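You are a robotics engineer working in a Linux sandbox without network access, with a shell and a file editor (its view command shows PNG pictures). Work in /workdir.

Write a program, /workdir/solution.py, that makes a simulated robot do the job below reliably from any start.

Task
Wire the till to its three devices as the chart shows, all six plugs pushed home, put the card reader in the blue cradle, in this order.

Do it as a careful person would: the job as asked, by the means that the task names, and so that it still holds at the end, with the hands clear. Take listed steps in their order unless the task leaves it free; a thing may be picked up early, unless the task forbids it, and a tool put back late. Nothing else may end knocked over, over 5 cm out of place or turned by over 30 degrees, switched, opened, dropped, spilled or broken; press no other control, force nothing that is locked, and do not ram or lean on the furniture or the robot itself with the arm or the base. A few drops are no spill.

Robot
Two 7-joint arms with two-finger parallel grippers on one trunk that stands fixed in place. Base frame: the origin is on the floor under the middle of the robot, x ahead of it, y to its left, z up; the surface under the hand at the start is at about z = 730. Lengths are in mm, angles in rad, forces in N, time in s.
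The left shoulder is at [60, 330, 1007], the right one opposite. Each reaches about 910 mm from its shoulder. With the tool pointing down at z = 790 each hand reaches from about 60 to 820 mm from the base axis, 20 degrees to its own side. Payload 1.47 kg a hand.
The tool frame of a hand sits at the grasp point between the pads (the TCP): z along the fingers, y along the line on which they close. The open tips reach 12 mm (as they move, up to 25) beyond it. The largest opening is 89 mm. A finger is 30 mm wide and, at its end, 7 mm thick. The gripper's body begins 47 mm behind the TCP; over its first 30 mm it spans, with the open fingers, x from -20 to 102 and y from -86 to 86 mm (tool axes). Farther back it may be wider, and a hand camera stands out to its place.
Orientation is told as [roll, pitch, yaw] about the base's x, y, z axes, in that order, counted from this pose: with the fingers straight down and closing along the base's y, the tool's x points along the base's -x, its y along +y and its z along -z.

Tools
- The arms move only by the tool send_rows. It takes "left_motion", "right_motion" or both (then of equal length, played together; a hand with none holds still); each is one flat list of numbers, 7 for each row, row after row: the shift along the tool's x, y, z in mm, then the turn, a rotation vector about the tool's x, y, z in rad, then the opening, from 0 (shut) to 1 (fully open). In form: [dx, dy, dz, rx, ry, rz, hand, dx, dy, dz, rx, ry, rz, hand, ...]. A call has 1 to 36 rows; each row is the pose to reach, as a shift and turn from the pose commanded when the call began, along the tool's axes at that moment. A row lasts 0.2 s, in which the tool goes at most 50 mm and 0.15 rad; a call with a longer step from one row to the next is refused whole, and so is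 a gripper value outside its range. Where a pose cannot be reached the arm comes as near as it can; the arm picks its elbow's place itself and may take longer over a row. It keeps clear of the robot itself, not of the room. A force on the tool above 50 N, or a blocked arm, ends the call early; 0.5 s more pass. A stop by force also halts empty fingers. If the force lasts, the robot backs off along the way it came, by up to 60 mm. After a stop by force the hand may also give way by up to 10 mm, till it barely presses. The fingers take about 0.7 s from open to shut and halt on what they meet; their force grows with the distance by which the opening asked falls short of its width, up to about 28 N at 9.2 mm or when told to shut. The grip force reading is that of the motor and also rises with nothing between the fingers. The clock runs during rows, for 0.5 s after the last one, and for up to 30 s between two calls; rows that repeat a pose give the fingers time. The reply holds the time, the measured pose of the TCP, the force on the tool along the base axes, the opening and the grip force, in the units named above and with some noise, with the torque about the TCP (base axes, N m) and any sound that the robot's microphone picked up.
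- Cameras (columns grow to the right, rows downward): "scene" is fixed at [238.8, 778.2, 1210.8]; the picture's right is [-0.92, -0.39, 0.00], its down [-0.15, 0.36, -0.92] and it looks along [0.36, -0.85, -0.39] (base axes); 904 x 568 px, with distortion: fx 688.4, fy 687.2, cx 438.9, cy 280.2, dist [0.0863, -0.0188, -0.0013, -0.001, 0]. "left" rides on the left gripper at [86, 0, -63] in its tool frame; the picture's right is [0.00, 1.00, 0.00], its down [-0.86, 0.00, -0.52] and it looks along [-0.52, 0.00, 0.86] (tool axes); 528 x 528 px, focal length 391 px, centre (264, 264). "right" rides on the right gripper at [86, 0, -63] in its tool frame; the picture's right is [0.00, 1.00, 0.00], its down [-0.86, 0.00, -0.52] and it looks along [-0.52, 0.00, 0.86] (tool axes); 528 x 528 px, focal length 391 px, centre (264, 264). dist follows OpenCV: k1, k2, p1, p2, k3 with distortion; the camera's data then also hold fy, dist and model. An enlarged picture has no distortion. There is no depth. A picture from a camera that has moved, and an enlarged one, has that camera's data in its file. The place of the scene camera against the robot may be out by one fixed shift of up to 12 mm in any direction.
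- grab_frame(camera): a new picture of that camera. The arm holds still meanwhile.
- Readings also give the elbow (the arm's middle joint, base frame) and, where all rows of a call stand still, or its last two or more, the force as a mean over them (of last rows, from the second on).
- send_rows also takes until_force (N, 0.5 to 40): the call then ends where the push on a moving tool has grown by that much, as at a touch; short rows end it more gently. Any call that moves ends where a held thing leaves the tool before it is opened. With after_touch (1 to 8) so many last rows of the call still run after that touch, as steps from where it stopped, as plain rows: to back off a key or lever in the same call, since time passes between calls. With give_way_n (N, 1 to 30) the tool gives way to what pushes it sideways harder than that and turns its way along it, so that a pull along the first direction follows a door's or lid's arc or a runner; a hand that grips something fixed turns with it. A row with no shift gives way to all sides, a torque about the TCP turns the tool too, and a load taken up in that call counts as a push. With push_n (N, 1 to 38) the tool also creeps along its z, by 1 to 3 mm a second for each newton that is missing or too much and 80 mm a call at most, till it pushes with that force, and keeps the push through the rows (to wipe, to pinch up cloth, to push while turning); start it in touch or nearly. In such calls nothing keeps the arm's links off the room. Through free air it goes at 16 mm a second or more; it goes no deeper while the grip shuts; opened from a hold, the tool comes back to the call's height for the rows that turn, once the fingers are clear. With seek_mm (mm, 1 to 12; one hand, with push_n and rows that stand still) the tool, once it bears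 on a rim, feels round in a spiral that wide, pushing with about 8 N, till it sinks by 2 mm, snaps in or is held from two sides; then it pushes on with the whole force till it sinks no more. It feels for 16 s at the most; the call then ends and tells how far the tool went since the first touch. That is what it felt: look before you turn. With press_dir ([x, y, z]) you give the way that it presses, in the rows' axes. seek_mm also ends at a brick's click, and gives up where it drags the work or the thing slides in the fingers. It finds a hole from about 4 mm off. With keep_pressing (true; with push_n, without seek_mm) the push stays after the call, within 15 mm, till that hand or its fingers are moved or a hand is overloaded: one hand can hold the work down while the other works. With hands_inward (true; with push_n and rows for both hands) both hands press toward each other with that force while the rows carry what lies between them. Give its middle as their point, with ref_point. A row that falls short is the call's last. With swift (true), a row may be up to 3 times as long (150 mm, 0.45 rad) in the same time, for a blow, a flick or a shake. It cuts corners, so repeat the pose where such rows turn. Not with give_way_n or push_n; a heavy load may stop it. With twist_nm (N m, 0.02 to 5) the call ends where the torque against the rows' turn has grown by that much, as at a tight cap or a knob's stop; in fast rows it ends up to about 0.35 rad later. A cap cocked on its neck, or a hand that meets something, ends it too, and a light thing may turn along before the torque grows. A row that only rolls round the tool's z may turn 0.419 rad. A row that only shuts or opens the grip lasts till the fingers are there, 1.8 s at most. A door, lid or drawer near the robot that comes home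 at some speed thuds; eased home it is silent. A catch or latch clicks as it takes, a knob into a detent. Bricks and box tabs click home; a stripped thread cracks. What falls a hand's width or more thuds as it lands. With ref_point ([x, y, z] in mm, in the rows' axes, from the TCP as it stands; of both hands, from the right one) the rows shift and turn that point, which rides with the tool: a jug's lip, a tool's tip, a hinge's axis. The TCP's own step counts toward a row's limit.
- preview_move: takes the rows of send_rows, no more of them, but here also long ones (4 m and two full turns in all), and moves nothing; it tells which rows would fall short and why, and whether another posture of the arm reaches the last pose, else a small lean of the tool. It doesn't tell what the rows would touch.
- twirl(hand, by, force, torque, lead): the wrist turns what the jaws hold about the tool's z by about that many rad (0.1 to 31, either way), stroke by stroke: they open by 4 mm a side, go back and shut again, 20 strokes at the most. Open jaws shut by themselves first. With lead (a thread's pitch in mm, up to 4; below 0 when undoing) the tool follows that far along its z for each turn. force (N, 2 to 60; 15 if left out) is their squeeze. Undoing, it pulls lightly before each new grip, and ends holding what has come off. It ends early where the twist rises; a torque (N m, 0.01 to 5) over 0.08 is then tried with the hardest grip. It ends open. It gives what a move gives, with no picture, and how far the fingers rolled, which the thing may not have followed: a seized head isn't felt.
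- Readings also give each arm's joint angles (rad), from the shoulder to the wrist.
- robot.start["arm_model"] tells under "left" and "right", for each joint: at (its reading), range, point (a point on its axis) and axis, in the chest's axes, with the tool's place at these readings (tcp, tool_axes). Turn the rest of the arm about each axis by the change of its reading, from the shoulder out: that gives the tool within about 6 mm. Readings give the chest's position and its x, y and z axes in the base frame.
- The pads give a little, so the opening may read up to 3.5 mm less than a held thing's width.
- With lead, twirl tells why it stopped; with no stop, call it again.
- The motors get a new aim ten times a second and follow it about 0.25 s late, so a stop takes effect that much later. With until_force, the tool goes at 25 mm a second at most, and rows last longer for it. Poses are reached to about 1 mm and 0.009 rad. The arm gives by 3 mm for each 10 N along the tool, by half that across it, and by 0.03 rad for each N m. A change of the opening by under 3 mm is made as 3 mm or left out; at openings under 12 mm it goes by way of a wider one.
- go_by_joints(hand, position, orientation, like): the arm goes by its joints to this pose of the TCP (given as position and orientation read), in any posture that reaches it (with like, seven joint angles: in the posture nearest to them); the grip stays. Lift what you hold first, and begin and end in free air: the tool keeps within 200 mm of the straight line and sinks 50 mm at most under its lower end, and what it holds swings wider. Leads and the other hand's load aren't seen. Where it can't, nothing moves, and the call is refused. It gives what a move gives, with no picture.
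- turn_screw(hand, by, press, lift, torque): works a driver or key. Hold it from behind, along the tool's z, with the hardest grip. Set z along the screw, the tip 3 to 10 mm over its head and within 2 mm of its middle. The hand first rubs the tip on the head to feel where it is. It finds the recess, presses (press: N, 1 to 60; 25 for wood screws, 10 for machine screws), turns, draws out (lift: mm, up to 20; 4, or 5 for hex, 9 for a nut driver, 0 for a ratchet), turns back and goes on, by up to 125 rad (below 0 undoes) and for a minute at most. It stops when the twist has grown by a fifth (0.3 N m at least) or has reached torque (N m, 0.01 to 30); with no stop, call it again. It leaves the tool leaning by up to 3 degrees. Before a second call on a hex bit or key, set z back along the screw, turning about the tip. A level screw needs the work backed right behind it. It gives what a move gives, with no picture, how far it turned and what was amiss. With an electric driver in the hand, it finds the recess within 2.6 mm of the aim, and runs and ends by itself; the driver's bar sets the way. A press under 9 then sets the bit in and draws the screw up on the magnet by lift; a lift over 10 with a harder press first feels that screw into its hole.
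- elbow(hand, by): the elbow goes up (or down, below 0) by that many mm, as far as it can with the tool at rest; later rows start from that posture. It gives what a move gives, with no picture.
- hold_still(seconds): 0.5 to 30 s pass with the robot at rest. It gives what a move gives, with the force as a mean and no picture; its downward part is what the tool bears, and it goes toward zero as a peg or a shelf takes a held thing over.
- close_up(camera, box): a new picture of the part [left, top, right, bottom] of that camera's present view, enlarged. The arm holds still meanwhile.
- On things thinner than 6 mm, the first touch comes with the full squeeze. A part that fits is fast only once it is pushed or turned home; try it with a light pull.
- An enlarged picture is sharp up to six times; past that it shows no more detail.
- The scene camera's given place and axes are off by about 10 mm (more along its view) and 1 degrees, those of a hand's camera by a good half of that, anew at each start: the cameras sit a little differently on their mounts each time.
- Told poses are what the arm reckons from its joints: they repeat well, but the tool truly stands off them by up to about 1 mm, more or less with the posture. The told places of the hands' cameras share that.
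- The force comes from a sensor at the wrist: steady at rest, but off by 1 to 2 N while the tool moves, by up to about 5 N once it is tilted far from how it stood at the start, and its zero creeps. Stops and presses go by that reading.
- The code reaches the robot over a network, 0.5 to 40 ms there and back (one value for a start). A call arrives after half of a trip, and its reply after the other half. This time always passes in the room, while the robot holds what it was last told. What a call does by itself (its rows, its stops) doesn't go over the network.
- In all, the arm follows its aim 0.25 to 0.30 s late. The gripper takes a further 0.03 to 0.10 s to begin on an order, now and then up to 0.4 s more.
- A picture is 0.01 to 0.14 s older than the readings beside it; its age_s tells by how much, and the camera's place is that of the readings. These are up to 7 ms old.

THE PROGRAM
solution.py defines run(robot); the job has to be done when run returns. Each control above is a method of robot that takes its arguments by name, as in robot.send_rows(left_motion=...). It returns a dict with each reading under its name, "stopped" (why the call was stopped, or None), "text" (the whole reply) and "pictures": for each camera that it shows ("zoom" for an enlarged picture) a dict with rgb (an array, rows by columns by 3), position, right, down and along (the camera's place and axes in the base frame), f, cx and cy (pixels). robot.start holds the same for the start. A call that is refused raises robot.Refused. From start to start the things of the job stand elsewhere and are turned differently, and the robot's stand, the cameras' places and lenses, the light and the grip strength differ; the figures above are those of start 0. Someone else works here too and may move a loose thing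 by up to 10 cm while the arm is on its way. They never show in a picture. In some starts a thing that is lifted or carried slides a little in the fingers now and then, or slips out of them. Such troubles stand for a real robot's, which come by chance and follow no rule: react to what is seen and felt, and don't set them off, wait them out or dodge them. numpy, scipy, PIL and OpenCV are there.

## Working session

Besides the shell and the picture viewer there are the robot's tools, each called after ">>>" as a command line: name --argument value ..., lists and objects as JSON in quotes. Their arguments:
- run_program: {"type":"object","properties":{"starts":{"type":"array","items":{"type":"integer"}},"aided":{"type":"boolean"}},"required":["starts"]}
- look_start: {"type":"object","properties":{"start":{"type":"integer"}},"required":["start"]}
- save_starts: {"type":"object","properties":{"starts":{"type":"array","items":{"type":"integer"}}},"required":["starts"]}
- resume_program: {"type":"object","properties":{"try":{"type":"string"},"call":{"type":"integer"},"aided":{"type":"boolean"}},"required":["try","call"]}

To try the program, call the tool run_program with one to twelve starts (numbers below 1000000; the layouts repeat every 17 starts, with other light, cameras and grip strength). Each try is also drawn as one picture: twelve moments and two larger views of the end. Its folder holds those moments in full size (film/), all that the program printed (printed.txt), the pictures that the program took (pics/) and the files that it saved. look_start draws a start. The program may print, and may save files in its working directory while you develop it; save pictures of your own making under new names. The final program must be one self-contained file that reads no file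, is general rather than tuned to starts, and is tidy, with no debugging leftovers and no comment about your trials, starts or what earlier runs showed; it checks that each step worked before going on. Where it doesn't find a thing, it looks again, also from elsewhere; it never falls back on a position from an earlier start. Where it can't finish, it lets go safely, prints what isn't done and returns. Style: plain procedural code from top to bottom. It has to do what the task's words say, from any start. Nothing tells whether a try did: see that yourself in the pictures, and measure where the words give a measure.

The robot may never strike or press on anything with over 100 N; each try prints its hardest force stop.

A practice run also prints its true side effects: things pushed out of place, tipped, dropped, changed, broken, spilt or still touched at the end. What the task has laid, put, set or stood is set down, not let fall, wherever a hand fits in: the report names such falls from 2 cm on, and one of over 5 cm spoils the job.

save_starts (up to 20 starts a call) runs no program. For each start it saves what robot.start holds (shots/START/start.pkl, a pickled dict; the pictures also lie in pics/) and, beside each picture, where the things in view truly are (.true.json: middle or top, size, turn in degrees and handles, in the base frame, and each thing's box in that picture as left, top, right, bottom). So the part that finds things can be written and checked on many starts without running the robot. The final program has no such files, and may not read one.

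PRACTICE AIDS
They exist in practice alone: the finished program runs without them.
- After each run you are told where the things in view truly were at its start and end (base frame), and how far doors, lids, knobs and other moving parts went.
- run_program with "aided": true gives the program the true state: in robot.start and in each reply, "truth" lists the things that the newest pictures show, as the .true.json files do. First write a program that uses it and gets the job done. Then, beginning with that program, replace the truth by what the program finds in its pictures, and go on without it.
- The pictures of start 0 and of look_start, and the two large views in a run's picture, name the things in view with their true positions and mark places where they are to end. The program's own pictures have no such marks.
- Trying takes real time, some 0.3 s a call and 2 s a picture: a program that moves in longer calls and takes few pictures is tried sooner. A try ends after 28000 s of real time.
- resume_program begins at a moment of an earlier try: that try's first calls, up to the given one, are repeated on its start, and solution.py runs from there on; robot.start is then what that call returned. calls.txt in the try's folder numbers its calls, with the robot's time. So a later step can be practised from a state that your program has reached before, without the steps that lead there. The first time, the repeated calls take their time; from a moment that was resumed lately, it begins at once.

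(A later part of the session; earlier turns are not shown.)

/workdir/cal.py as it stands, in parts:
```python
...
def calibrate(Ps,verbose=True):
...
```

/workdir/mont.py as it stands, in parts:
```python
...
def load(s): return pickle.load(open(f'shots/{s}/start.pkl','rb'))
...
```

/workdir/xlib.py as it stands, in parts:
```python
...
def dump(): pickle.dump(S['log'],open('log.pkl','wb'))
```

```bash
cd /workdir && ls && ls runs && cat xlib.py kin.py cal.py geo.py x4.py && cat showlog.py
```

```text
cal.py
geo.py
kin.py
mont.py
pics
runs
shots
showlog.py
solution.py
start0
tr.py
v
x1.py
x2.py
x3.py
x4.py
xlib.py
002_start0
003_start0
004_start0
005_start18
005_start20
005_start21
005_start23
005_start27
005_start28
005_start30
005_start32
import time, pickle
import numpy as np, cv2
from scipy.spatial.transform import Rotation as Rot
R0=np.diag([-1.,1,-1])
S={}
def rot(roll=0,pitch=0,yaw=0): return Rot.from_euler('xyz',[roll,pitch,yaw]).as_matrix()@R0
def pose(h): return np.array(S['r'][h+'_position']),rot(*S['r'][h+'_orientation'])
def init(robot):
    S['robot']=robot; S['r']=robot.start; S['open']={'left':1.,'right':1.}; S['log']=[]
def brief(h):
    r=S['r']; return f"t={r['time_s']} p={r[h+'_position']} o={r[h+'_orientation']} F={r[h+'_ft_force']} T={r[h+'_ft_torque']} w={r[h+'_gripper_width']} g={r[h+'_grip_force']} stop={r['stopped']}"
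def move(h,p=None,R=None,opening=None,step=40,hold=0,**kw):
    p0,Rc=pose(h)
    p=p0 if p is None else np.array(p,float); R=Rc if R is None else R
    if opening is not None: S['open'][h]=opening
    d=Rc.T@(p-p0); w=Rot.from_matrix(Rc.T@R).as_rotvec()
    n=int(max(1,np.ceil(np.linalg.norm(d)/step),np.ceil(np.linalg.norm(w)/0.13)))
    rows=[]
    for i in list(range(1,n+1))+[n]*hold: rows+=[*(d*i/n),*(w*i/n),S['open'][h]]
    t=time.time()
    S['r']=S['robot'].send_rows(**{h+'_motion':[float(a) for a in rows]},**kw)
    print(h,'move',np.round(p,1),n,brief(h),'pics',list(S['r'].get('pictures',{})),round(time.time()-t,1))
    return S['r']
def shot(h,name,box=None):
    t=time.time()
    r=S['robot'].grab_frame(camera=h) if box is None else S['robot'].close_up(camera=h,box=[float(b) for b in box])
    P=list(r['pictures'].values())[0]
    S['log'].append(dict(name=name,hand=h,pic=P,r={k:v for k,v in r.items() if k!='pictures'},last={k:v for k,v in S['r'].items() if k!='pictures'}))
    print('shot',name,P['rgb'].shape,P['f'],P['cx'],P['cy'],round(time.time()-t,1), list(r.keys()) if len(S['log'])<3 else '')
    S['pic']=P
    return P
def proj(P,X):
    d=np.array(X,float)-P['position']; z=d@P['along']
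    return np.array([P['cx']+P['f']*(d@P['right'])/z,P['cy']+P['f']*(d@P['down'])/z])
def campose(target,dist,elev,yaw=0):
    # camera looks at target from dist, elev = angle under the horizontal
    R=rot(0,-(np.pi/2-elev-np.arctan2(.5177,.8556)),yaw)
    c=np.array(target)-dist*(R@np.array([-.5177,0,.8556]))
    return c-R@np.array([86,0,-63.]),R
def dump(): pickle.dump(S['log'],open('log.pkl','wb'))
from scipy.optimize import least_squares
def fk(model,q,chest=np.array([0,0,1007.])):
    R=np.eye(3); t=np.zeros(3); pts=[]; axs=[]
    for a,p,d in zip(np.array(model['axis']),np.array(model['point']),np.array(q)-model['at']):
        pts.append(R@p+t+chest); axs.append(R@a)
        Q=cv2.Rodrigues(a*d)[0]
        t=t+R@(p-Q@p); R=R@Q
    return R@np.array(model['tcp'])+t+chest,R@np.array(model['tool_axes']).T,np.array(pts),np.array(axs)
def ik(model,p,R,seed):
    lim=np.array(model['range']); lo,hi=lim[:,0]+.05,lim[:,1]-.05
    def res(q):
        P,Q,pts,_=fk(model,q)
        return np.r_[P-p,300*cv2.Rodrigues(Q@R.T)[0].ravel(),.5*q[2],3*np.maximum(0,lo+.45-q),3*np.maximum(0,q-hi+.45),.01*max(0,1150-pts[3,2])]
    s=least_squares(res,np.clip(seed,lo+1e-3,hi-1e-3),bounds=(lo,hi),max_nfev=60)
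    return s.x,np.linalg.norm(s.fun[:6]),np.linalg.norm(s.fun[6:])
def best_q(h,p,R,branch=None):
    model=S['robot'].start['arm_model'][h]; out=[]
    for b in ([branch] if branch else (-1,1)):
        for sw in (-.6,.6):
            q,e,c=ik(model,np.array(p,float),R,np.array([sw,0,-sw,2,0,1.3,2.4*b]))
            out.append((10*e+c+.3*(np.sign(q[6])!=np.sign(S['r'][h+'_joint angles'][6])),q))
    return min(out,key=lambda a:a[0])
def goj(h,p,R,branch=None):
    t=time.time(); c,q=best_q(h,p,R,branch); t1=time.time()
    o=Rot.from_matrix(R@R0).as_euler('xyz')
    try: S['r']=S['robot'].go_by_joints(hand=h,position=[float(a) for a in p],orientation=[float(a) for a in o],like=[float(a) for a in q])
    except S['robot'].Refused as e: print('REFUSED',e); return move(h,p,R)
    print(h,'goj',np.round(p,1),round(c,2),np.round(q,2),S['r'][h+'_joint angles'],brief(h),round(t1-t,1),round(time.time()-t1,1))
import pickle,sys,time
exec(open('xlib.py').read()); exec(open('kin.py').read())
CAM_T=np.array([86,0,-63.]); CAM_R=np.array([[0,1,0],[-.8556,0,-.5177],[-.5177,0,.8556]]).T
def camR(P):
    u,_,v=np.linalg.svd(np.array([P['right'],P['down'],P['along']]).T); return u@v
def corrected(P,c):
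    R=camR(P); return P['position']+R@c[:3], R@cv2.Rodrigues(c[3:6]*1e-3)[0]
def feats(P):
    g=cv2.cvtColor(P['rgb'],cv2.COLOR_RGB2GRAY)
    m=np.full(g.shape,255,np.uint8); m[330:,:165]=0; m[330:,365:]=0
    k,d=cv2.SIFT_create(contrastThreshold=0.02,enable_precise_upscale=True).detectAndCompute(g,m)
    uv=np.array([a.pt for a in k]); d=np.sqrt(d/d.sum(1,keepdims=True))
    return np.c_[(uv-[P['cx']-.5,P['cy']-.5])/P['f'],np.ones(len(uv))],d
def calibrate(Ps,verbose=True):
    F=[feats(P) for P in Ps]; pairs=[]
    for i in range(len(Ps)):
        for j in range(i):
            m=cv2.BFMatcher().knnMatch(F[i][1],F[j][1],k=2)
            m=[(a.queryIdx,a.trainIdx) for a,b in m if a.distance<.8*b.distance]
            if len(m)>=8: m=np.array(m); pairs.append((i,j,F[i][0][m[:,0]],F[j][0][m[:,1]]))
    def res(c):
        C=[corrected(P,c) for P in Ps]; out=[]
        for i,j,a,b in pairs:
            ra=a@C[i][1].T; rb=b@C[j][1].T; t=C[j][0]-C[i][0]
            na=np.cross(t,ra); nb=np.cross(t,rb)
            out.append(391*np.sum(na*rb,1)/np.sqrt(np.sum((na@C[j][1])[:,:2]**2,1)+np.sum((nb@C[i][1])[:,:2]**2,1)))
        return np.r_[np.concatenate(out),c[:3]/30,c[3:]/50]
    c=np.zeros(6)
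    for fs in (4,1.5,.5,.3):
        s=least_squares(res,c,loss='cauchy',f_scale=fs); c=s.x
    r=res(c)[:-6]; inl=np.abs(r)<1
    if verbose:
        cov=np.linalg.inv(s.jac.T@s.jac)*np.var(r[inl])
        print(len(r),inl.sum(),round(r[inl].std(),2),'c',c.round(2),'sd',np.sqrt(np.diag(cov)).round(2))
    return c
if __name__=='__main__':
    L=pickle.load(open(sys.argv[1],'rb'))
    for h in ('left','right'):
        for n in ('sv','sw'):
            t=time.time(); Ps=[l['pic'] for l in L if l['name'].startswith(n+h)]; print(h,n,end=' '); calibrate(Ps)
        for k in range(6): calibrate(Ps[:k]+Ps[k+1:])
    calibrate(Ps+[l['pic'] for l in L if l['name']=='geo'])
    L2=pickle.load(open('runs/002_start0/log.pkl','rb'))
    for h in ('left','right'):
        calibrate([l['pic'] for l in L if l['name'].startswith('sw'+h)]+[l['pic'] for l in L2 if l['hand']==h and 'z' not in l['name']])
__name__='x'
exec(open('cal.py').read())
L=pickle.load(open('runs/003_start0/log.pkl','rb')); L2=pickle.load(open('runs/002_start0/log.pkl','rb'))
C={'right':np.array([3.4,-1.41,-5.05,1.73,5.01,-14.07]),'left':np.array([-2.33,1.3,6.81,-2.73,7.55,0.83])}
def rect(l,o,a,b,na,nb,s,grid=10):
    P=l['pic']; t,R=corrected(P,C[l['hand']])
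    A,B=np.meshgrid(np.arange(0,na,s),np.arange(0,nb,s))
    X=np.array(o,float)+A[...,None]*np.array(a)+B[...,None]*np.array(b); d=(X-t)@R
    im=cv2.remap(P['rgb'],(P['cx']-.5+P['f']*d[...,0]/d[...,2]).astype('f4'),(P['cy']-.5+P['f']*d[...,1]/d[...,2]).astype('f4'),cv2.INTER_CUBIC)
    if grid:
        ia=np.argmax(np.abs(a)); ib=np.argmax(np.abs(b))
        for g in np.arange(0,na,grid):
            u=int(round(g/s)); im[::5,u]=(0,255,0); cv2.putText(im,'%g'%(o[ia]+g*a[ia]),(u,10),0,.33,(255,0,255))
        for g in np.arange(0,nb,grid):
            v=int(round(g/s)); im[v,::5]=(0,255,0); cv2.putText(im,'%g'%(o[ib]+g*b[ib]),(0,v),0,.33,(255,0,255))
    return im
def ray(l,u,v):
    P=l['pic']; t,R=corrected(P,C[l['hand']]); d=R@[(u-P['cx'])/P['f'],(v-P['cy'])/P['f'],1]; return t,d/np.linalg.norm(d)
def tri(rs):
    A=sum(np.eye(3)-np.outer(d,d) for t,d in rs); b=sum((np.eye(3)-np.outer(d,d))@t for t,d in rs)
    X=np.linalg.solve(A,b); return X.round(2),[round(np.linalg.norm(np.cross(X-t,d)),2) for t,d in rs]
N={l['name']:l for l in L2 if 'sock' in l['name']}
G=[l for l in L if l['name']=='geo']
import json
def run(robot):
    init(robot)
    T={t['name']:t for t in shot('scene','s') and S['log'][-1]['r']['truth']}
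    yc=[t['top'][1] for t in robot.start['truth'] if t['name']=='blue cradle'][0]; xf=[t['top'][0] for t in robot.start['truth'] if t['name']=='blue cradle'][0]-88
    goj('left',[300,520,1080],rot(0,0,.9),-1)
    for h,s in (('right',-1),('left',1)):
        for y,el,yaw,dist in ((410,36,20,350),(330,58,8,360),(240,36,-10,340),(160,38,22,350),(70,36,-24,350)):
            p,R=campose([680,s*y+70,765],dist,np.radians(el),s*np.radians(yaw))
            goj(h,p,R,-1)
            shot(h,f'far{h}')
        y0=yc+(-30 if s<0 else 215)
        for dy,el,yaw in ((0,35,25),(-40,48,0),(0,35,-25)):
            p,R=campose([xf,y0+dy*s,765],230,np.radians(el),s*np.radians(yaw))
            goj(h,p,R,-1); shot(h,f'near{h}')
        p,R=campose([xf-70,yc+(-70 if s<0 else 410),730],440,np.radians(70),0)
        goj(h,p,R); shot(h,f'top{h}')
        goj(h,[300,520*s,1080],rot(0,0,.9*s))
    dump()
import pickle,sys,cv2,numpy as np
L=pickle.load(open(sys.argv[1],'rb'))
sel=[l for l in L if any(l['name'].startswith(a) for a in sys.argv[4:])]
n=int(sys.argv[3])
ims=[]
for l in sel:
    im=l['pic']['rgb'][::-1,::-1].copy(); im=cv2.resize(im,(528,528)); cv2.putText(im,l['name'],(5,20),0,.6,(255,0,255),2); ims.append(im)
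while len(ims)%n: ims.append(ims[0]*0)
cv2.imwrite(sys.argv[2],np.vstack([np.hstack(ims[i:i+n]) for i in range(0,len(ims),n)])[:,:,::-1])
```

```bash
cd /workdir && python showlog.py runs/005_start20/log.pkl v/a.png 4 farright nearright topright && python showlog.py runs/005_start20/log.pkl v/b.png 4 farleft nearleft topleft && tail -5 runs/005_start20/printed.txt | cut -c1-300; grep -c REFUSED runs/005_*/printed.txt; ls -la --time-style=full-iso runs/005_*/log.pkl
```

```text
left goj [628.6  35.6 874. ] 0.39 [-0.19  0.57  0.74  1.86 -0.76  0.52 -2.59] [-0.192, 0.569, 0.738, 1.859, -0.756, 0.518, -2.59] t=49.9 p=[628.3, 35.3, 875.1] o=[-0.002, -0.419, -0.436] F=[0.0, 0.3, 0.6] T=[-0.01, 0.04, -0.01] w=88.7 g=0.1 stop=None 0.1 1.8
shot nearleft (528, 528, 3) 391.0 264.0 264.0 0.9 
left goj [ 556.7  195.  1065. ] 0.61 [-0.53  0.51  1.1   1.33 -0.35  1.74 -2.62] [-0.52, 0.494, 1.073, 1.328, -0.335, 1.728, -2.63] t=52.3 p=[557.3, 195.4, 1065.4] o=[-0.002, 0.192, 0.0] F=[-0.1, 0.5, 0.2] T=[-0.03, -0.03, 0.02] w=88.7 g=0.0 stop=None 0.2 2.0
shot topleft (528, 528, 3) 391.0 264.0 264.0 1.4 
left goj [ 300  520 1080] 0.31 [ 0.26 -0.78 -0.6   2.22 -0.41  1.6  -2.45] [0.265, -0.78, -0.604, 2.222, -0.414, 1.6, -2.443] t=55.2 p=[299.6, 519.9, 1080.3] o=[0.0, -0.001, 0.902] F=[-0.3, 0.1, 0.4] T=[-0.02, -0.06, 0.01] w=88.7 g=0.1 stop=None 0.2 2.4
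runs/005_start18/printed.txt:1
runs/005_start20/printed.txt:0
runs/005_start21/printed.txt:0
runs/005_start23/printed.txt:0
runs/005_start27/printed.txt:0
runs/005_start28/printed.txt:0
runs/005_start30/printed.txt:0
runs/005_start32/printed.txt:0
-rw-r--r-- 1 agent agent 16718376 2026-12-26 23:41:07.543834457 +0000 runs/005_start18/log.pkl
-rw-r--r-- 1 agent agent 16722321 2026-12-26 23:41:04.931834362 +0000 runs/005_start20/log.pkl
-rw-r--r-- 1 agent agent 16715539 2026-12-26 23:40:37.071833344 +0000 runs/005_start21/log.pkl
-rw-r--r-- 1 agent agent 16728409 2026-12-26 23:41:00.391834196 +0000 runs/005_start23/log.pkl
-rw-r--r-- 1 agent agent 16709739 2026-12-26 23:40:35.443833284 +0000 runs/005_start27/log.pkl
-rw-r--r-- 1 agent agent 16714657 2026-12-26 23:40:38.391833392 +0000 runs/005_start28/log.pkl
-rw-r--r-- 1 agent agent 16721017 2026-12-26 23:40:56.459834052 +0000 runs/005_start30/log.pkl
-rw-r--r-- 1 agent agent 16722971 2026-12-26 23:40:38.919833411 +0000 runs/005_start32/log.pkl
```

View /workdir/v/a.png

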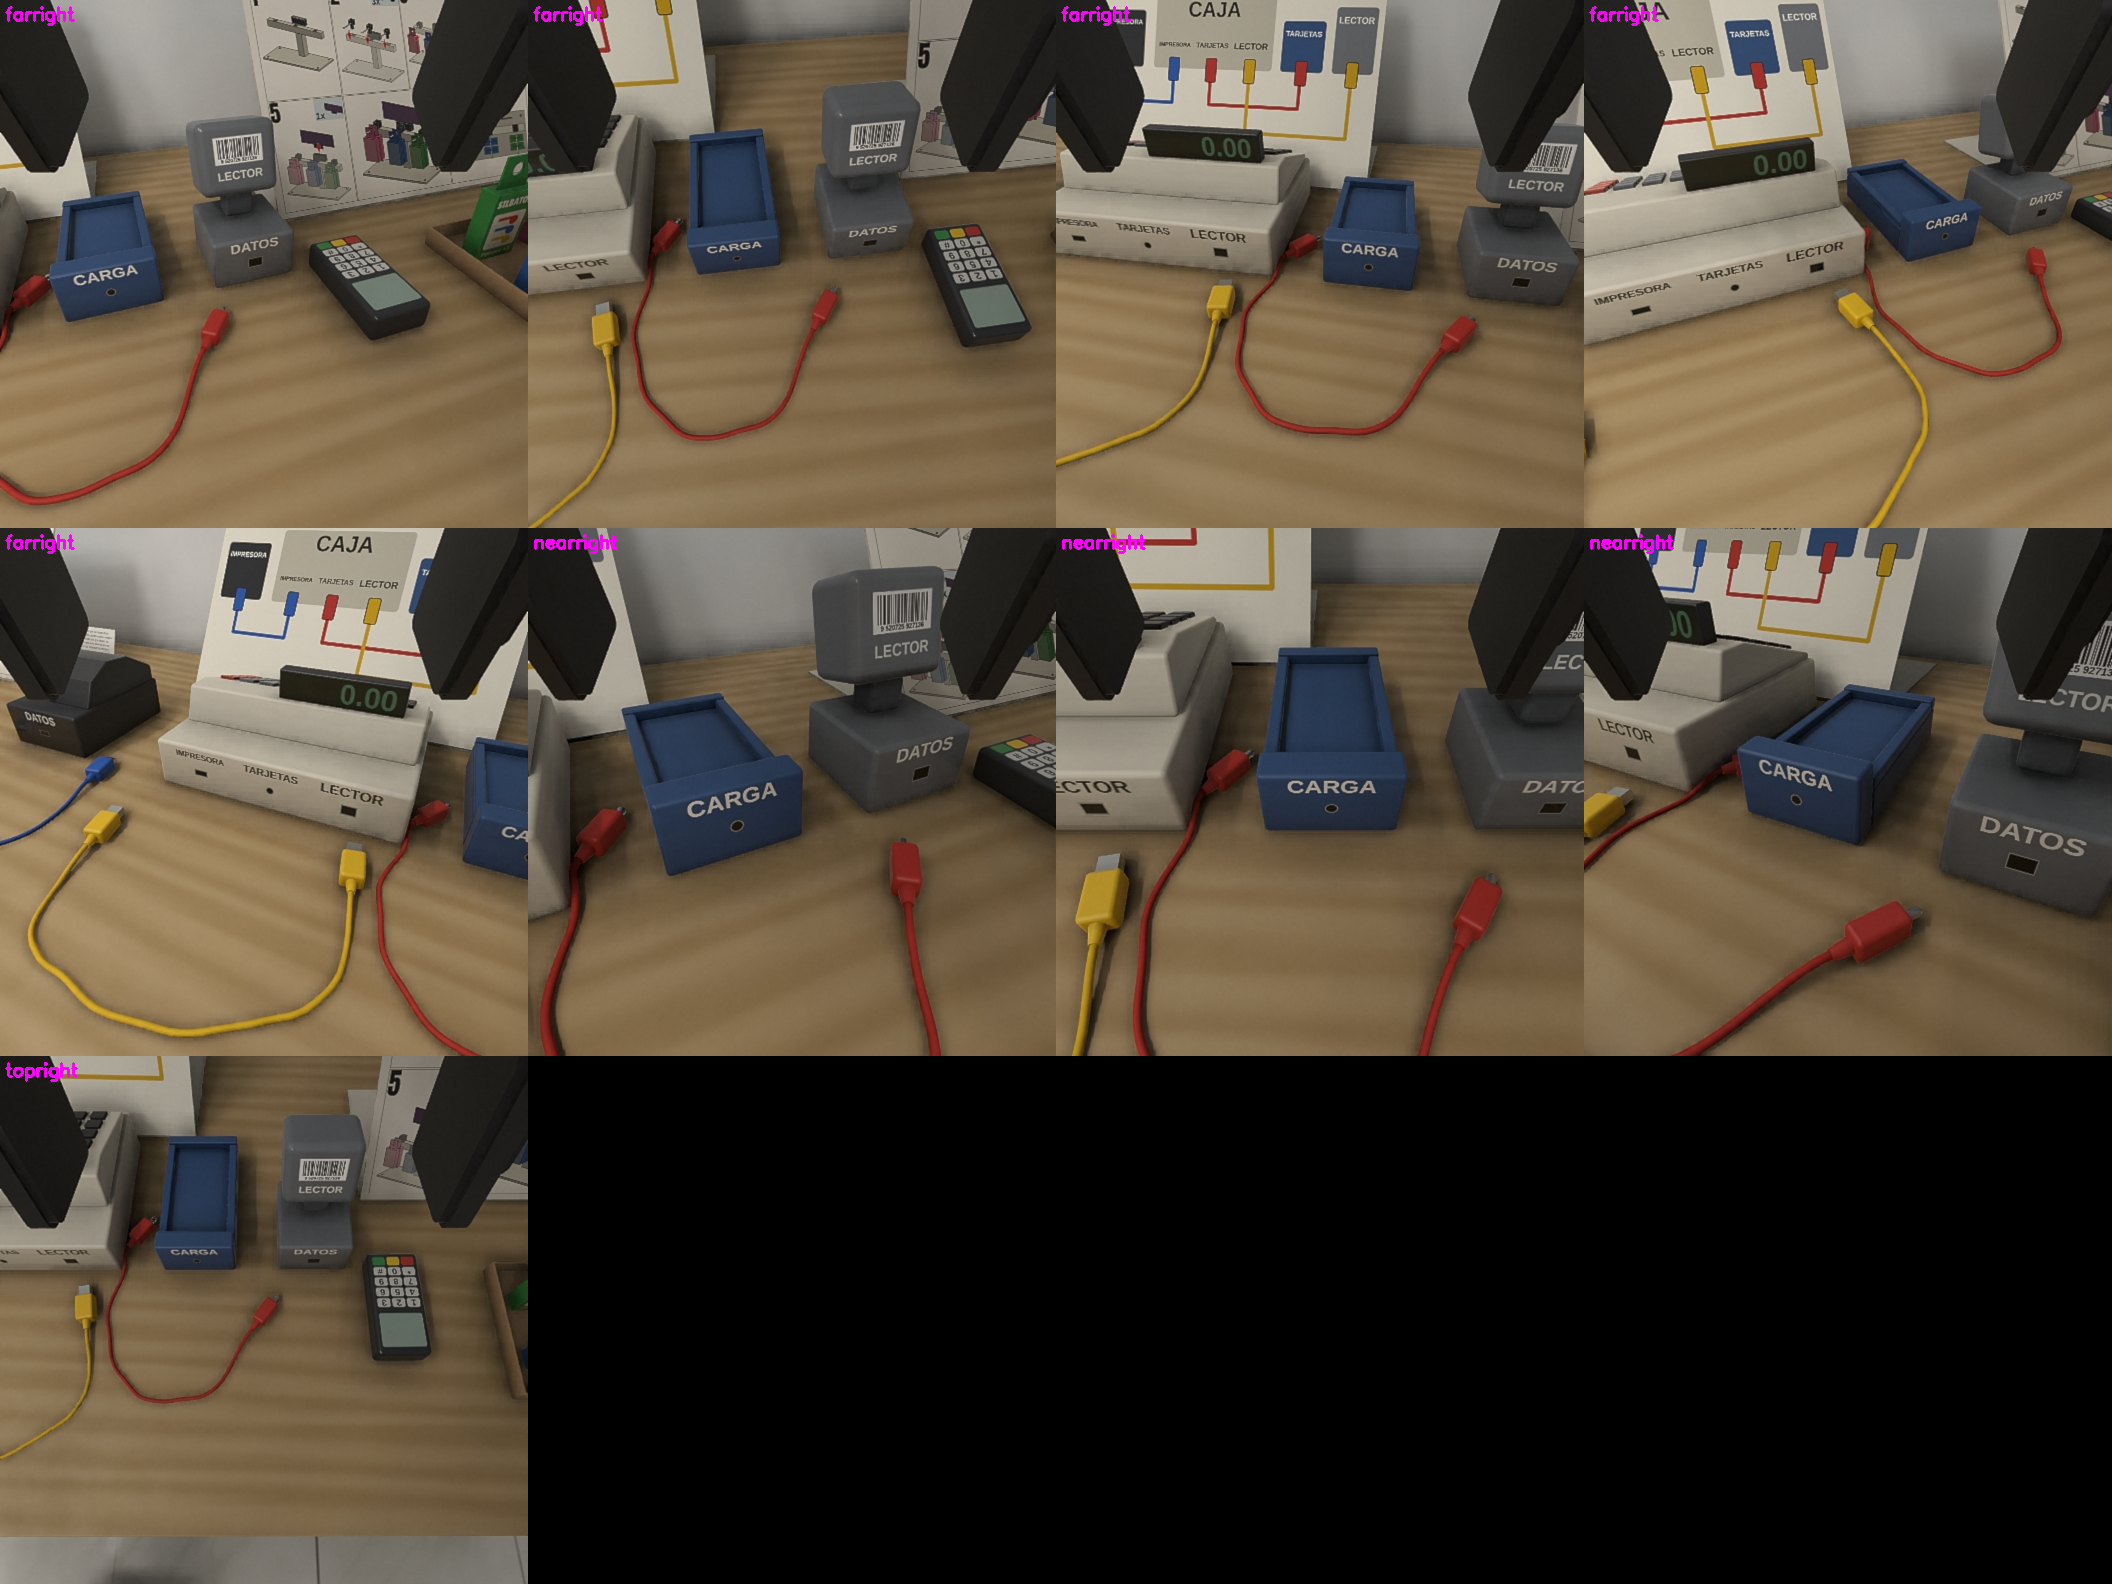

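```bash
cd /workdir && cat > m2.py <<'E'
import pickle,glob,cv2,numpy as np
ims=[]
for d in sorted(glob.glob('runs/005_*')):
    L=pickle.load(open(d+'/log.pkl','rb'))
    for n in ('topleft','topright'):
        l=[a for a in L if a['name']==n][0]
        im=l['pic']['rgb'][::-1,::-1].copy(); print(d,n,np.median(im[300:480].reshape(-1,3),0)); im=cv2.resize(im,(440,440),interpolation=cv2.INTER_AREA); cv2.putText(im,d[-2:],(5,20),0,.6,(255,0,255),2); ims.append(im)
cv2.imwrite('v/a.png',np.vstack([np.hstack(ims[i:i+4]) for i in range(0,16,4)])[:,:,::-1])
E
python m2.py; grep REFUSED runs/005_start18/printed.txt; python - <<'E'
import pickle
L=pickle.load(open('/workdir/runs/005_start20/log.pkl','rb'))
for t in L[-1]['r']['truth']: print(t)
E
```

```text
runs/005_start18 topleft [200. 165. 118.]
runs/005_start18 topright [192. 159. 113.]
runs/005_start20 topleft [130. 108.  76.]
runs/005_start20 topright [122. 101.  71.]
runs/005_start21 topleft [155. 132.  97.]
runs/005_start21 topright [192. 165. 117.]
runs/005_start23 topleft [171. 147. 107.]
runs/005_start23 topright [175. 150. 104.]
runs/005_start27 topleft [180. 155. 120.]
runs/005_start27 topright [169. 148. 115.]
runs/005_start28 topleft [170. 148. 114.]
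runs/005_start28 topright [168. 151. 115.]
runs/005_start30 topleft [138. 123.  95.]
runs/005_start30 topright [155. 131.  95.]
runs/005_start32 topleft [182. 151. 110.]
runs/005_start32 topright [172. 150. 113.]
REFUSED it found no way there; nothing moved
{'name': 'blue lead', 'centre': [576.0, 265.0, 733.0], 'corners': [[632.0, 368.0, 737.0], [552.0, 340.0, 732.0], [568.0, 192.0, 732.0], [666.0, 191.0, 737.0]], 'top_z': 738.0}
{'name': 'blue plug', 'centre': [654.0, 372.0, 737.0], 'size': [19.0, 15.0, 49.0], 'yaw': -79.0, 'tilt': 90, 'foot_top_z': [730.0, 745.0]}
{'name': 'blue plug', 'centre': [688.0, 195.0, 737.0], 'size': [19.0, 15.0, 49.0], 'yaw': -79.0, 'tilt': 90, 'foot_top_z': [730.0, 745.0]}
{'name': 'yellow lead', 'centre': [536.0, -3.0, 733.0], 'corners': [[591.0, 119.0, 737.0], [507.0, 88.0, 732.0], [540.0, -94.0, 732.0], [632.0, -97.0, 737.0]], 'top_z': 738.0}
{'name': 'yellow plug', 'centre': [615.0, 124.0, 737.0], 'size': [19.0, 15.0, 53.0], 'yaw': -79.0, 'tilt': 90, 'foot_top_z': [730.0, 745.0]}
{'name': 'yellow plug', 'centre': [656.0, -92.0, 737.0], 'size': [19.0, 15.0, 53.0], 'yaw': -79.0, 'tilt': 90, 'foot_top_z': [730.0, 745.0]}
{'name': 'red lead', 'centre': [614.0, -173.0, 733.0], 'corners': [[647.0, -116.0, 732.0], [557.0, -221.0, 732.0], [631.0, -278.0, 737.0], [735.0, -131.0, 737.0]], 'top_z': 738.0}
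{'name': 'red plug', 'centre': [754.0, -144.0, 737.0], 'size': [15.0, 15.0, 50.0], 'yaw': -125.0, 'tilt': 90, 'foot_top_z': [730.0, 745.0]}
{'name': 'red plug', 'centre': [650.0, -291.0, 737.0], 'size': [15.0, 15.0, 50.0], 'yaw': -125.0, 'tilt': 90, 'foot_top_z': [730.0, 745.0]}
{'name': 'card reader', 'centre': [654.0, -432.0, 744.0], 'size': [56.0, 118.0, 28.0], 'yaw': 90.0, 'tilt': 0, 'foot_top_z': [730.0, 758.0]}
{'name': 'blue cradle', 'top': [793.0, -215.0, 760.0], 'size': [66.0, 132.0], 'yaw': -90.0}
{'name': 'party balloon pack', 'centre': [597.0, -590.0, 787.0], 'size': [52.0, 20.0, 107.0], 'yaw': -88.0, 'tilt': 0, 'foot_top_z': [734.0, 841.0]}
```

View /workdir/v/a.png

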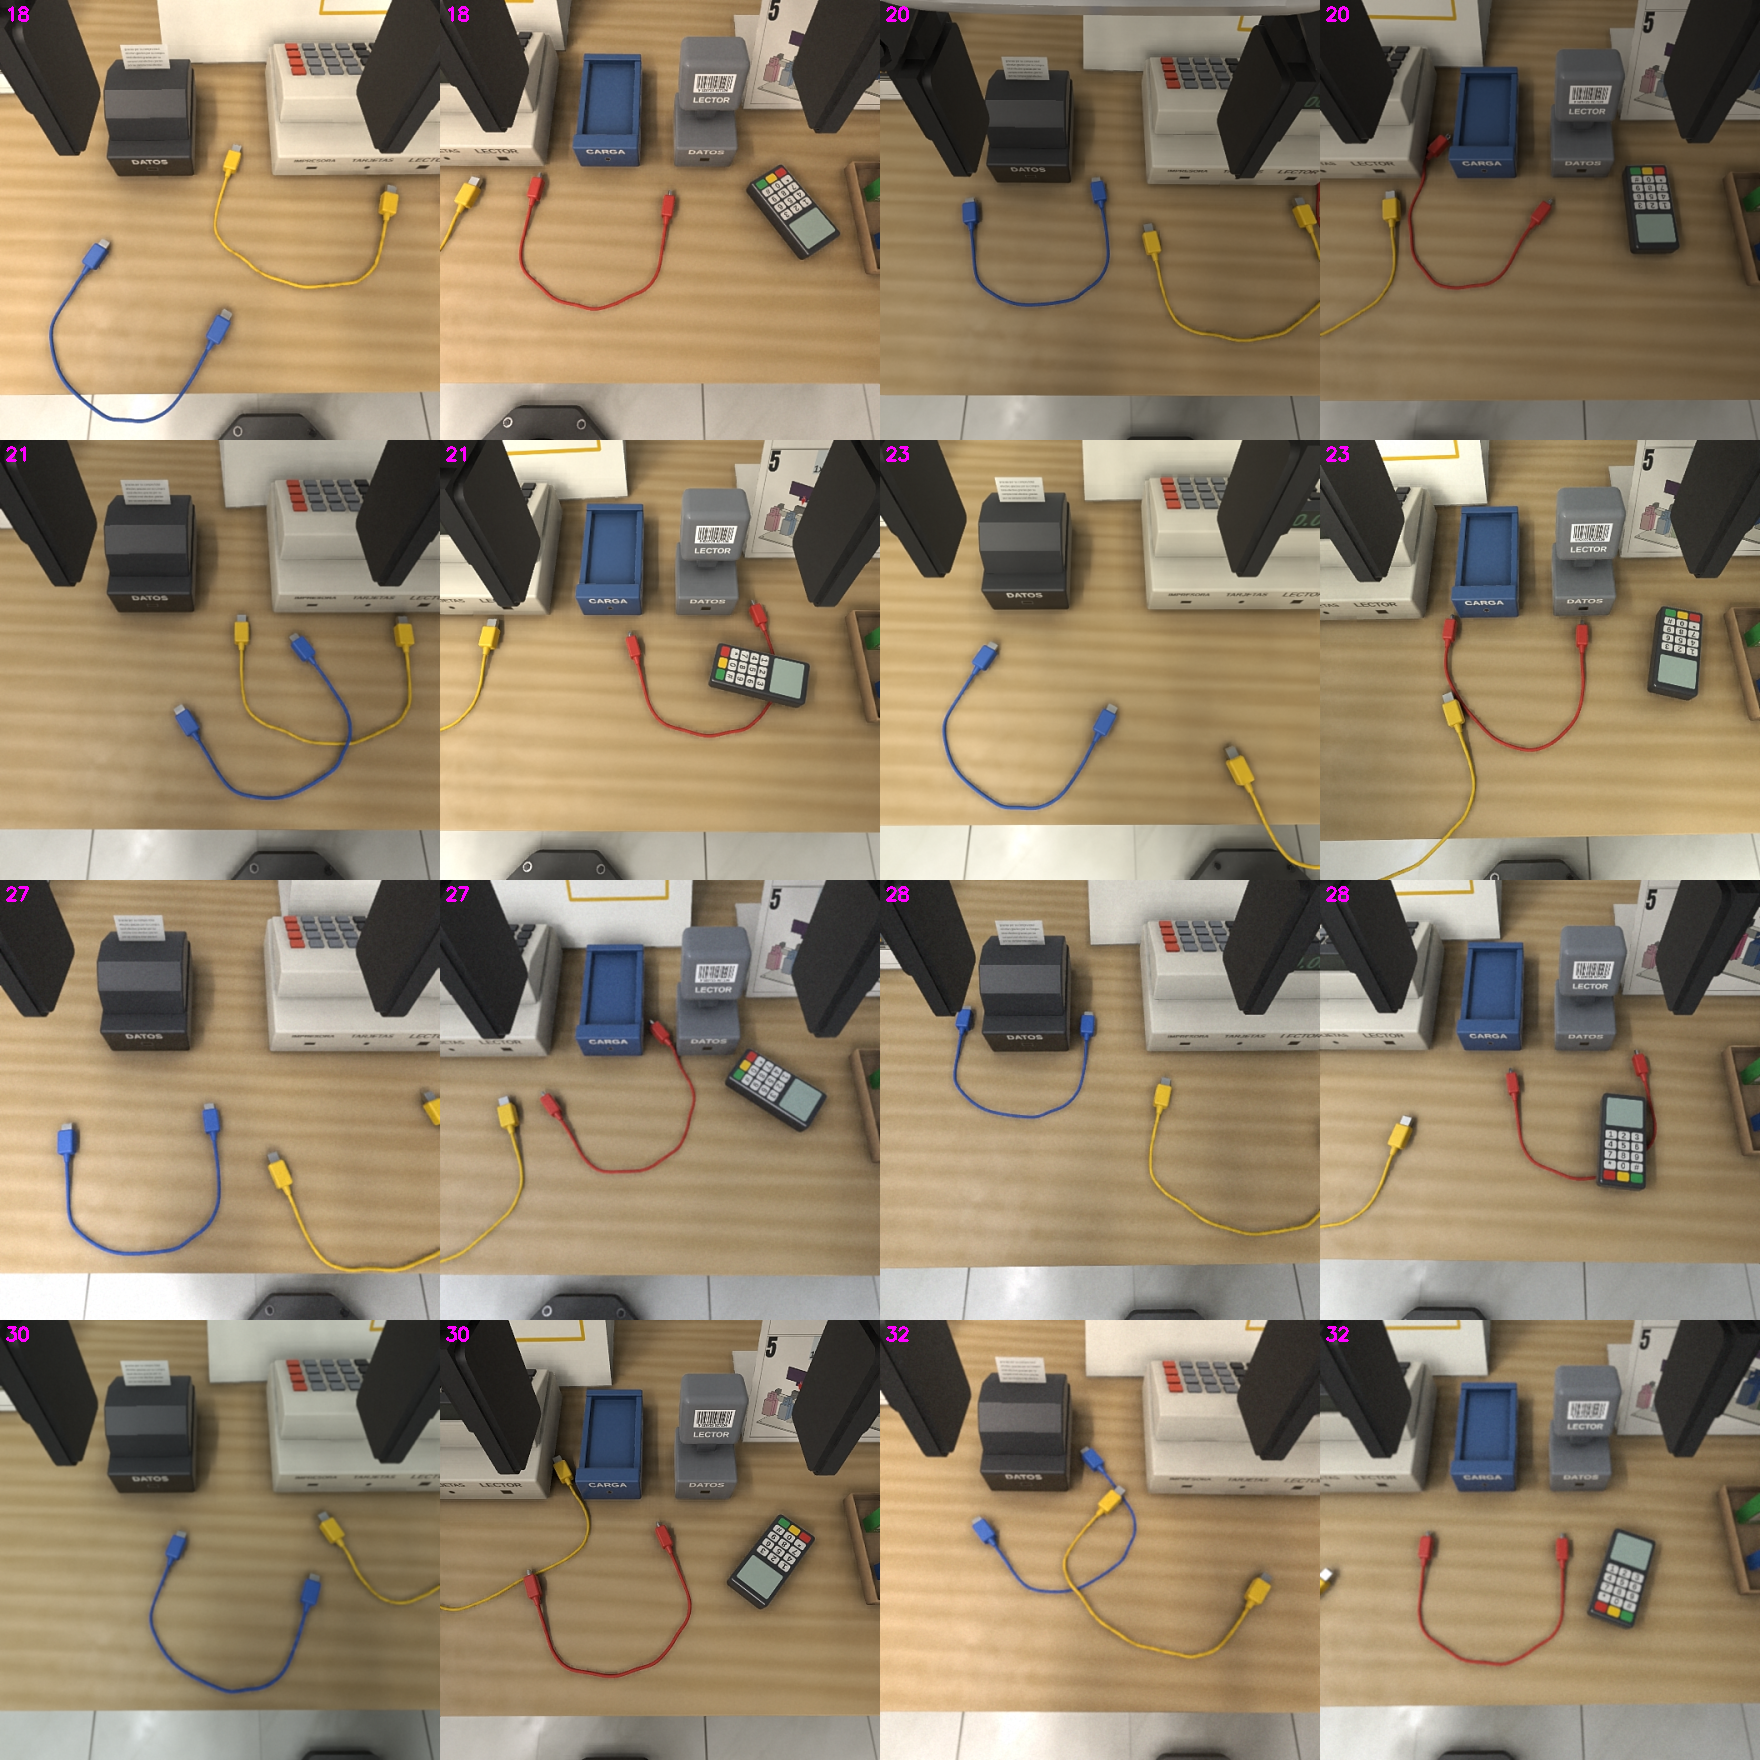

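```bash
mkdir -p /workdir/src && cd /workdir && cat > t_cal.py <<'E'
import pickle,glob,time,numpy as np
__name__='x'
exec(open('cal.py').read())
out={}
for d in sorted(glob.glob('runs/005_*')):
    L=pickle.load(open(d+'/log.pkl','rb'))
    for h in ('left','right'):
        t=time.time()
        print(d[-2:],h,'far ',end=''); calibrate([l['pic'] for l in L if l['name']=='far'+h])
        print(d[-2:],h,'all ',end=''); out[d[-2:],h]=calibrate([l['pic'] for l in L if l['hand']==h])
print(time.time()-t)
pickle.dump(out,open('cal005.pkl','wb'))
E
python t_cal.py
```

```text
18 left far 427 180 0.42 c [ 1.23  1.9  -0.04 -8.55  8.55  6.03] sd [0.7  1.57 0.76 3.79 1.94 0.71]
18 left all 1258 418 0.43 c [ 4.41  2.84  1.83 -2.36 -3.2   7.34] sd [0.32 0.47 0.4  0.91 1.08 0.57]
18 right far 570 219 0.43 c [ 0.95 -2.33  4.55 17.05 -8.68 -3.75] sd [0.39 1.24 0.73 2.42 1.22 0.66]
18 right all 1727 685 0.45 c [  1.    -1.25   2.6   16.31 -10.7   -2.66] sd [0.2  0.43 0.25 0.7  0.61 0.47]
20 left far 395 161 0.45 c [  4.39   4.26 -10.53  -6.5  -13.8   -3.75] sd [1.08 1.75 1.1  2.66 2.96 0.63]
20 left all 1225 389 0.45 c [  2.89   5.52 -13.03 -12.83  -8.32  -4.2 ] sd [0.28 0.52 0.5  0.79 0.86 0.44]
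20 right far 671 287 0.38 c [ -3.37  -1.81   8.08 -16.08   0.11  -0.59] sd [0.46 0.91 0.54 1.76 1.22 0.55]
20 right all 1893 950 0.44 c [ -1.3    1.13   7.14 -10.01  -6.8    0.34] sd [0.18 0.33 0.28 0.46 0.54 0.45]
21 left far 494 217 0.4 c [1.07 2.37 2.26 9.04 4.56 0.48] sd [0.58 1.08 0.48 1.83 1.83 0.52]
21 left all 1530 524 0.42 c [ 1.51  2.24  1.78  6.03  5.46 -0.45] sd [0.24 0.41 0.35 0.77 0.87 0.38]
21 right far 608 180 0.46 c [ 12.31  -1.14   6.    -1.8  -10.31  -6.03] sd [0.39 1.53 0.92 2.65 1.52 0.83]
21 right all 1781 626 0.51 c [ 8.53  6.66  0.05  6.58 -3.47 -6.22] sd [0.3  0.47 0.35 0.75 0.89 0.64]
23 left far 480 189 0.37 c [-3.47 -2.27 -1.11  5.42  0.06  2.12] sd [0.47 1.31 0.78 1.76 1.38 0.48]
23 left all 1612 617 0.45 c [-5.22 -7.99  2.12  9.94  3.32  2.  ] sd [0.28 0.45 0.45 0.63 0.93 0.51]
23 right far 701 364 0.41 c [ -0.66  -3.97   7.52 -10.47  -0.77  13.  ] sd [0.37 0.91 0.57 1.64 1.32 0.6 ]
23 right all 1636 749 0.46 c [ -1.12  -0.89   5.18 -10.14  -0.48  13.18] sd [0.24 0.46 0.31 0.71 0.89 0.5 ]
27 left far 500 238 0.38 c [-2.11 -2.01 11.84  3.94  0.54 -1.55] sd [0.52 0.89 0.54 1.34 1.63 0.41]
27 left all 1626 591 0.43 c [-1.24  0.82 10.95  5.07 -1.83 -1.57] sd [0.2  0.38 0.25 0.73 0.7  0.32]
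27 right far 1027 520 0.37 c [-1.32  5.    4.45  3.09 12.89  2.67] sd [0.31 0.62 0.4  1.05 0.84 0.34]
27 right all 3234 1651 0.42 c [-0.75  4.86  3.91  0.71  9.83  2.9 ] sd [0.14 0.26 0.15 0.4  0.38 0.25]
28 left far 440 170 0.46 c [ 17.47   3.43  -2.88  -2.25 -57.39   7.06] sd [0.22 1.93 0.99 2.11 1.1  0.67]
28 left all 1406 435 0.46 c [  2.34  -0.43  -3.44   4.03 -13.65   6.39] sd [0.3  0.52 0.48 0.8  1.1  0.5 ]
28 right far 876 302 0.41 c [-5.01  0.35 -9.81  2.96  0.79 -2.27] sd [0.25 1.09 0.84 1.66 0.89 0.58]
28 right all 2507 907 0.49 c [-9.33 -3.34 -6.9   3.81  6.61  0.73] sd [0.3  0.4  0.32 0.55 0.78 0.5 ]
30 left far 768 350 0.38 c [ 3.62  3.27 -1.74 -2.99  5.72  8.49] sd [0.48 1.1  0.64 1.77 1.32 0.54]
30 left all 2220 968 0.42 c [ 1.6  -0.55  2.62 -2.99 11.12  7.56] sd [0.19 0.29 0.33 0.45 0.52 0.41]
30 right far 498 254 0.36 c [  1.4    0.62  -0.12 -12.09   2.33  -1.66] sd [0.43 1.06 0.65 1.59 1.22 0.52]
30 right all 1491 756 0.45 c [-0.15  1.41 -1.47 -8.87  5.6  -2.08] sd [0.25 0.42 0.31 0.59 0.63 0.45]
32 left far 878 409 0.42 c [  2.9    2.46   3.88  -2.41 -16.19  -5.29] sd [0.41 0.92 0.52 1.29 1.13 0.45]
32 left all 2243 938 0.42 c [  2.02  -2.3    5.91  -3.44 -13.02  -6.25] sd [0.19 0.33 0.24 0.48 0.55 0.33]
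32 right far 1057 590 0.41 c [-2.88 -3.24 -5.28 -0.95 -4.91  3.03] sd [0.31 1.   0.72 1.5  0.93 0.6 ]
32 right all 2935 1574 0.43 c [ -1.84  -2.38  -6.08  -0.49 -10.73   4.52] sd [0.16 0.25 0.19 0.37 0.36 0.34]
1.4214673042297363
```

```bash
cd /workdir && python - <<'E'
import pickle,cv2,numpy as np
L=pickle.load(open('runs/005_start27/log.pkl','rb'))
ims=np.array([l['pic']['rgb'] for l in L if l['hand']=='right'])
mx=ims.max(0)[300:]; mean=ims.mean(0)[300:]
L2=pickle.load(open('runs/004_start0/log.pkl','rb'))
print([l['name'] for l in L2])
h=[l for l in L2 if l['name'].startswith('held')]
a=cv2.resize((255*(mx/255.)**.6).astype('u1'),None,fx=3,fy=3,interpolation=cv2.INTER_CUBIC)
b=np.hstack([(255*(l['pic']['rgb']/255.)**.6).astype('u1') for l in h[:3]])
cv2.imwrite('v/a.png',np.vstack([a,b])[:,:,::-1])
E
```

```text
['pre', 'pre', 'held', 'heldz', 'held', 'heldz', 'side', 'in', 'inz', 'side', 'in']
```

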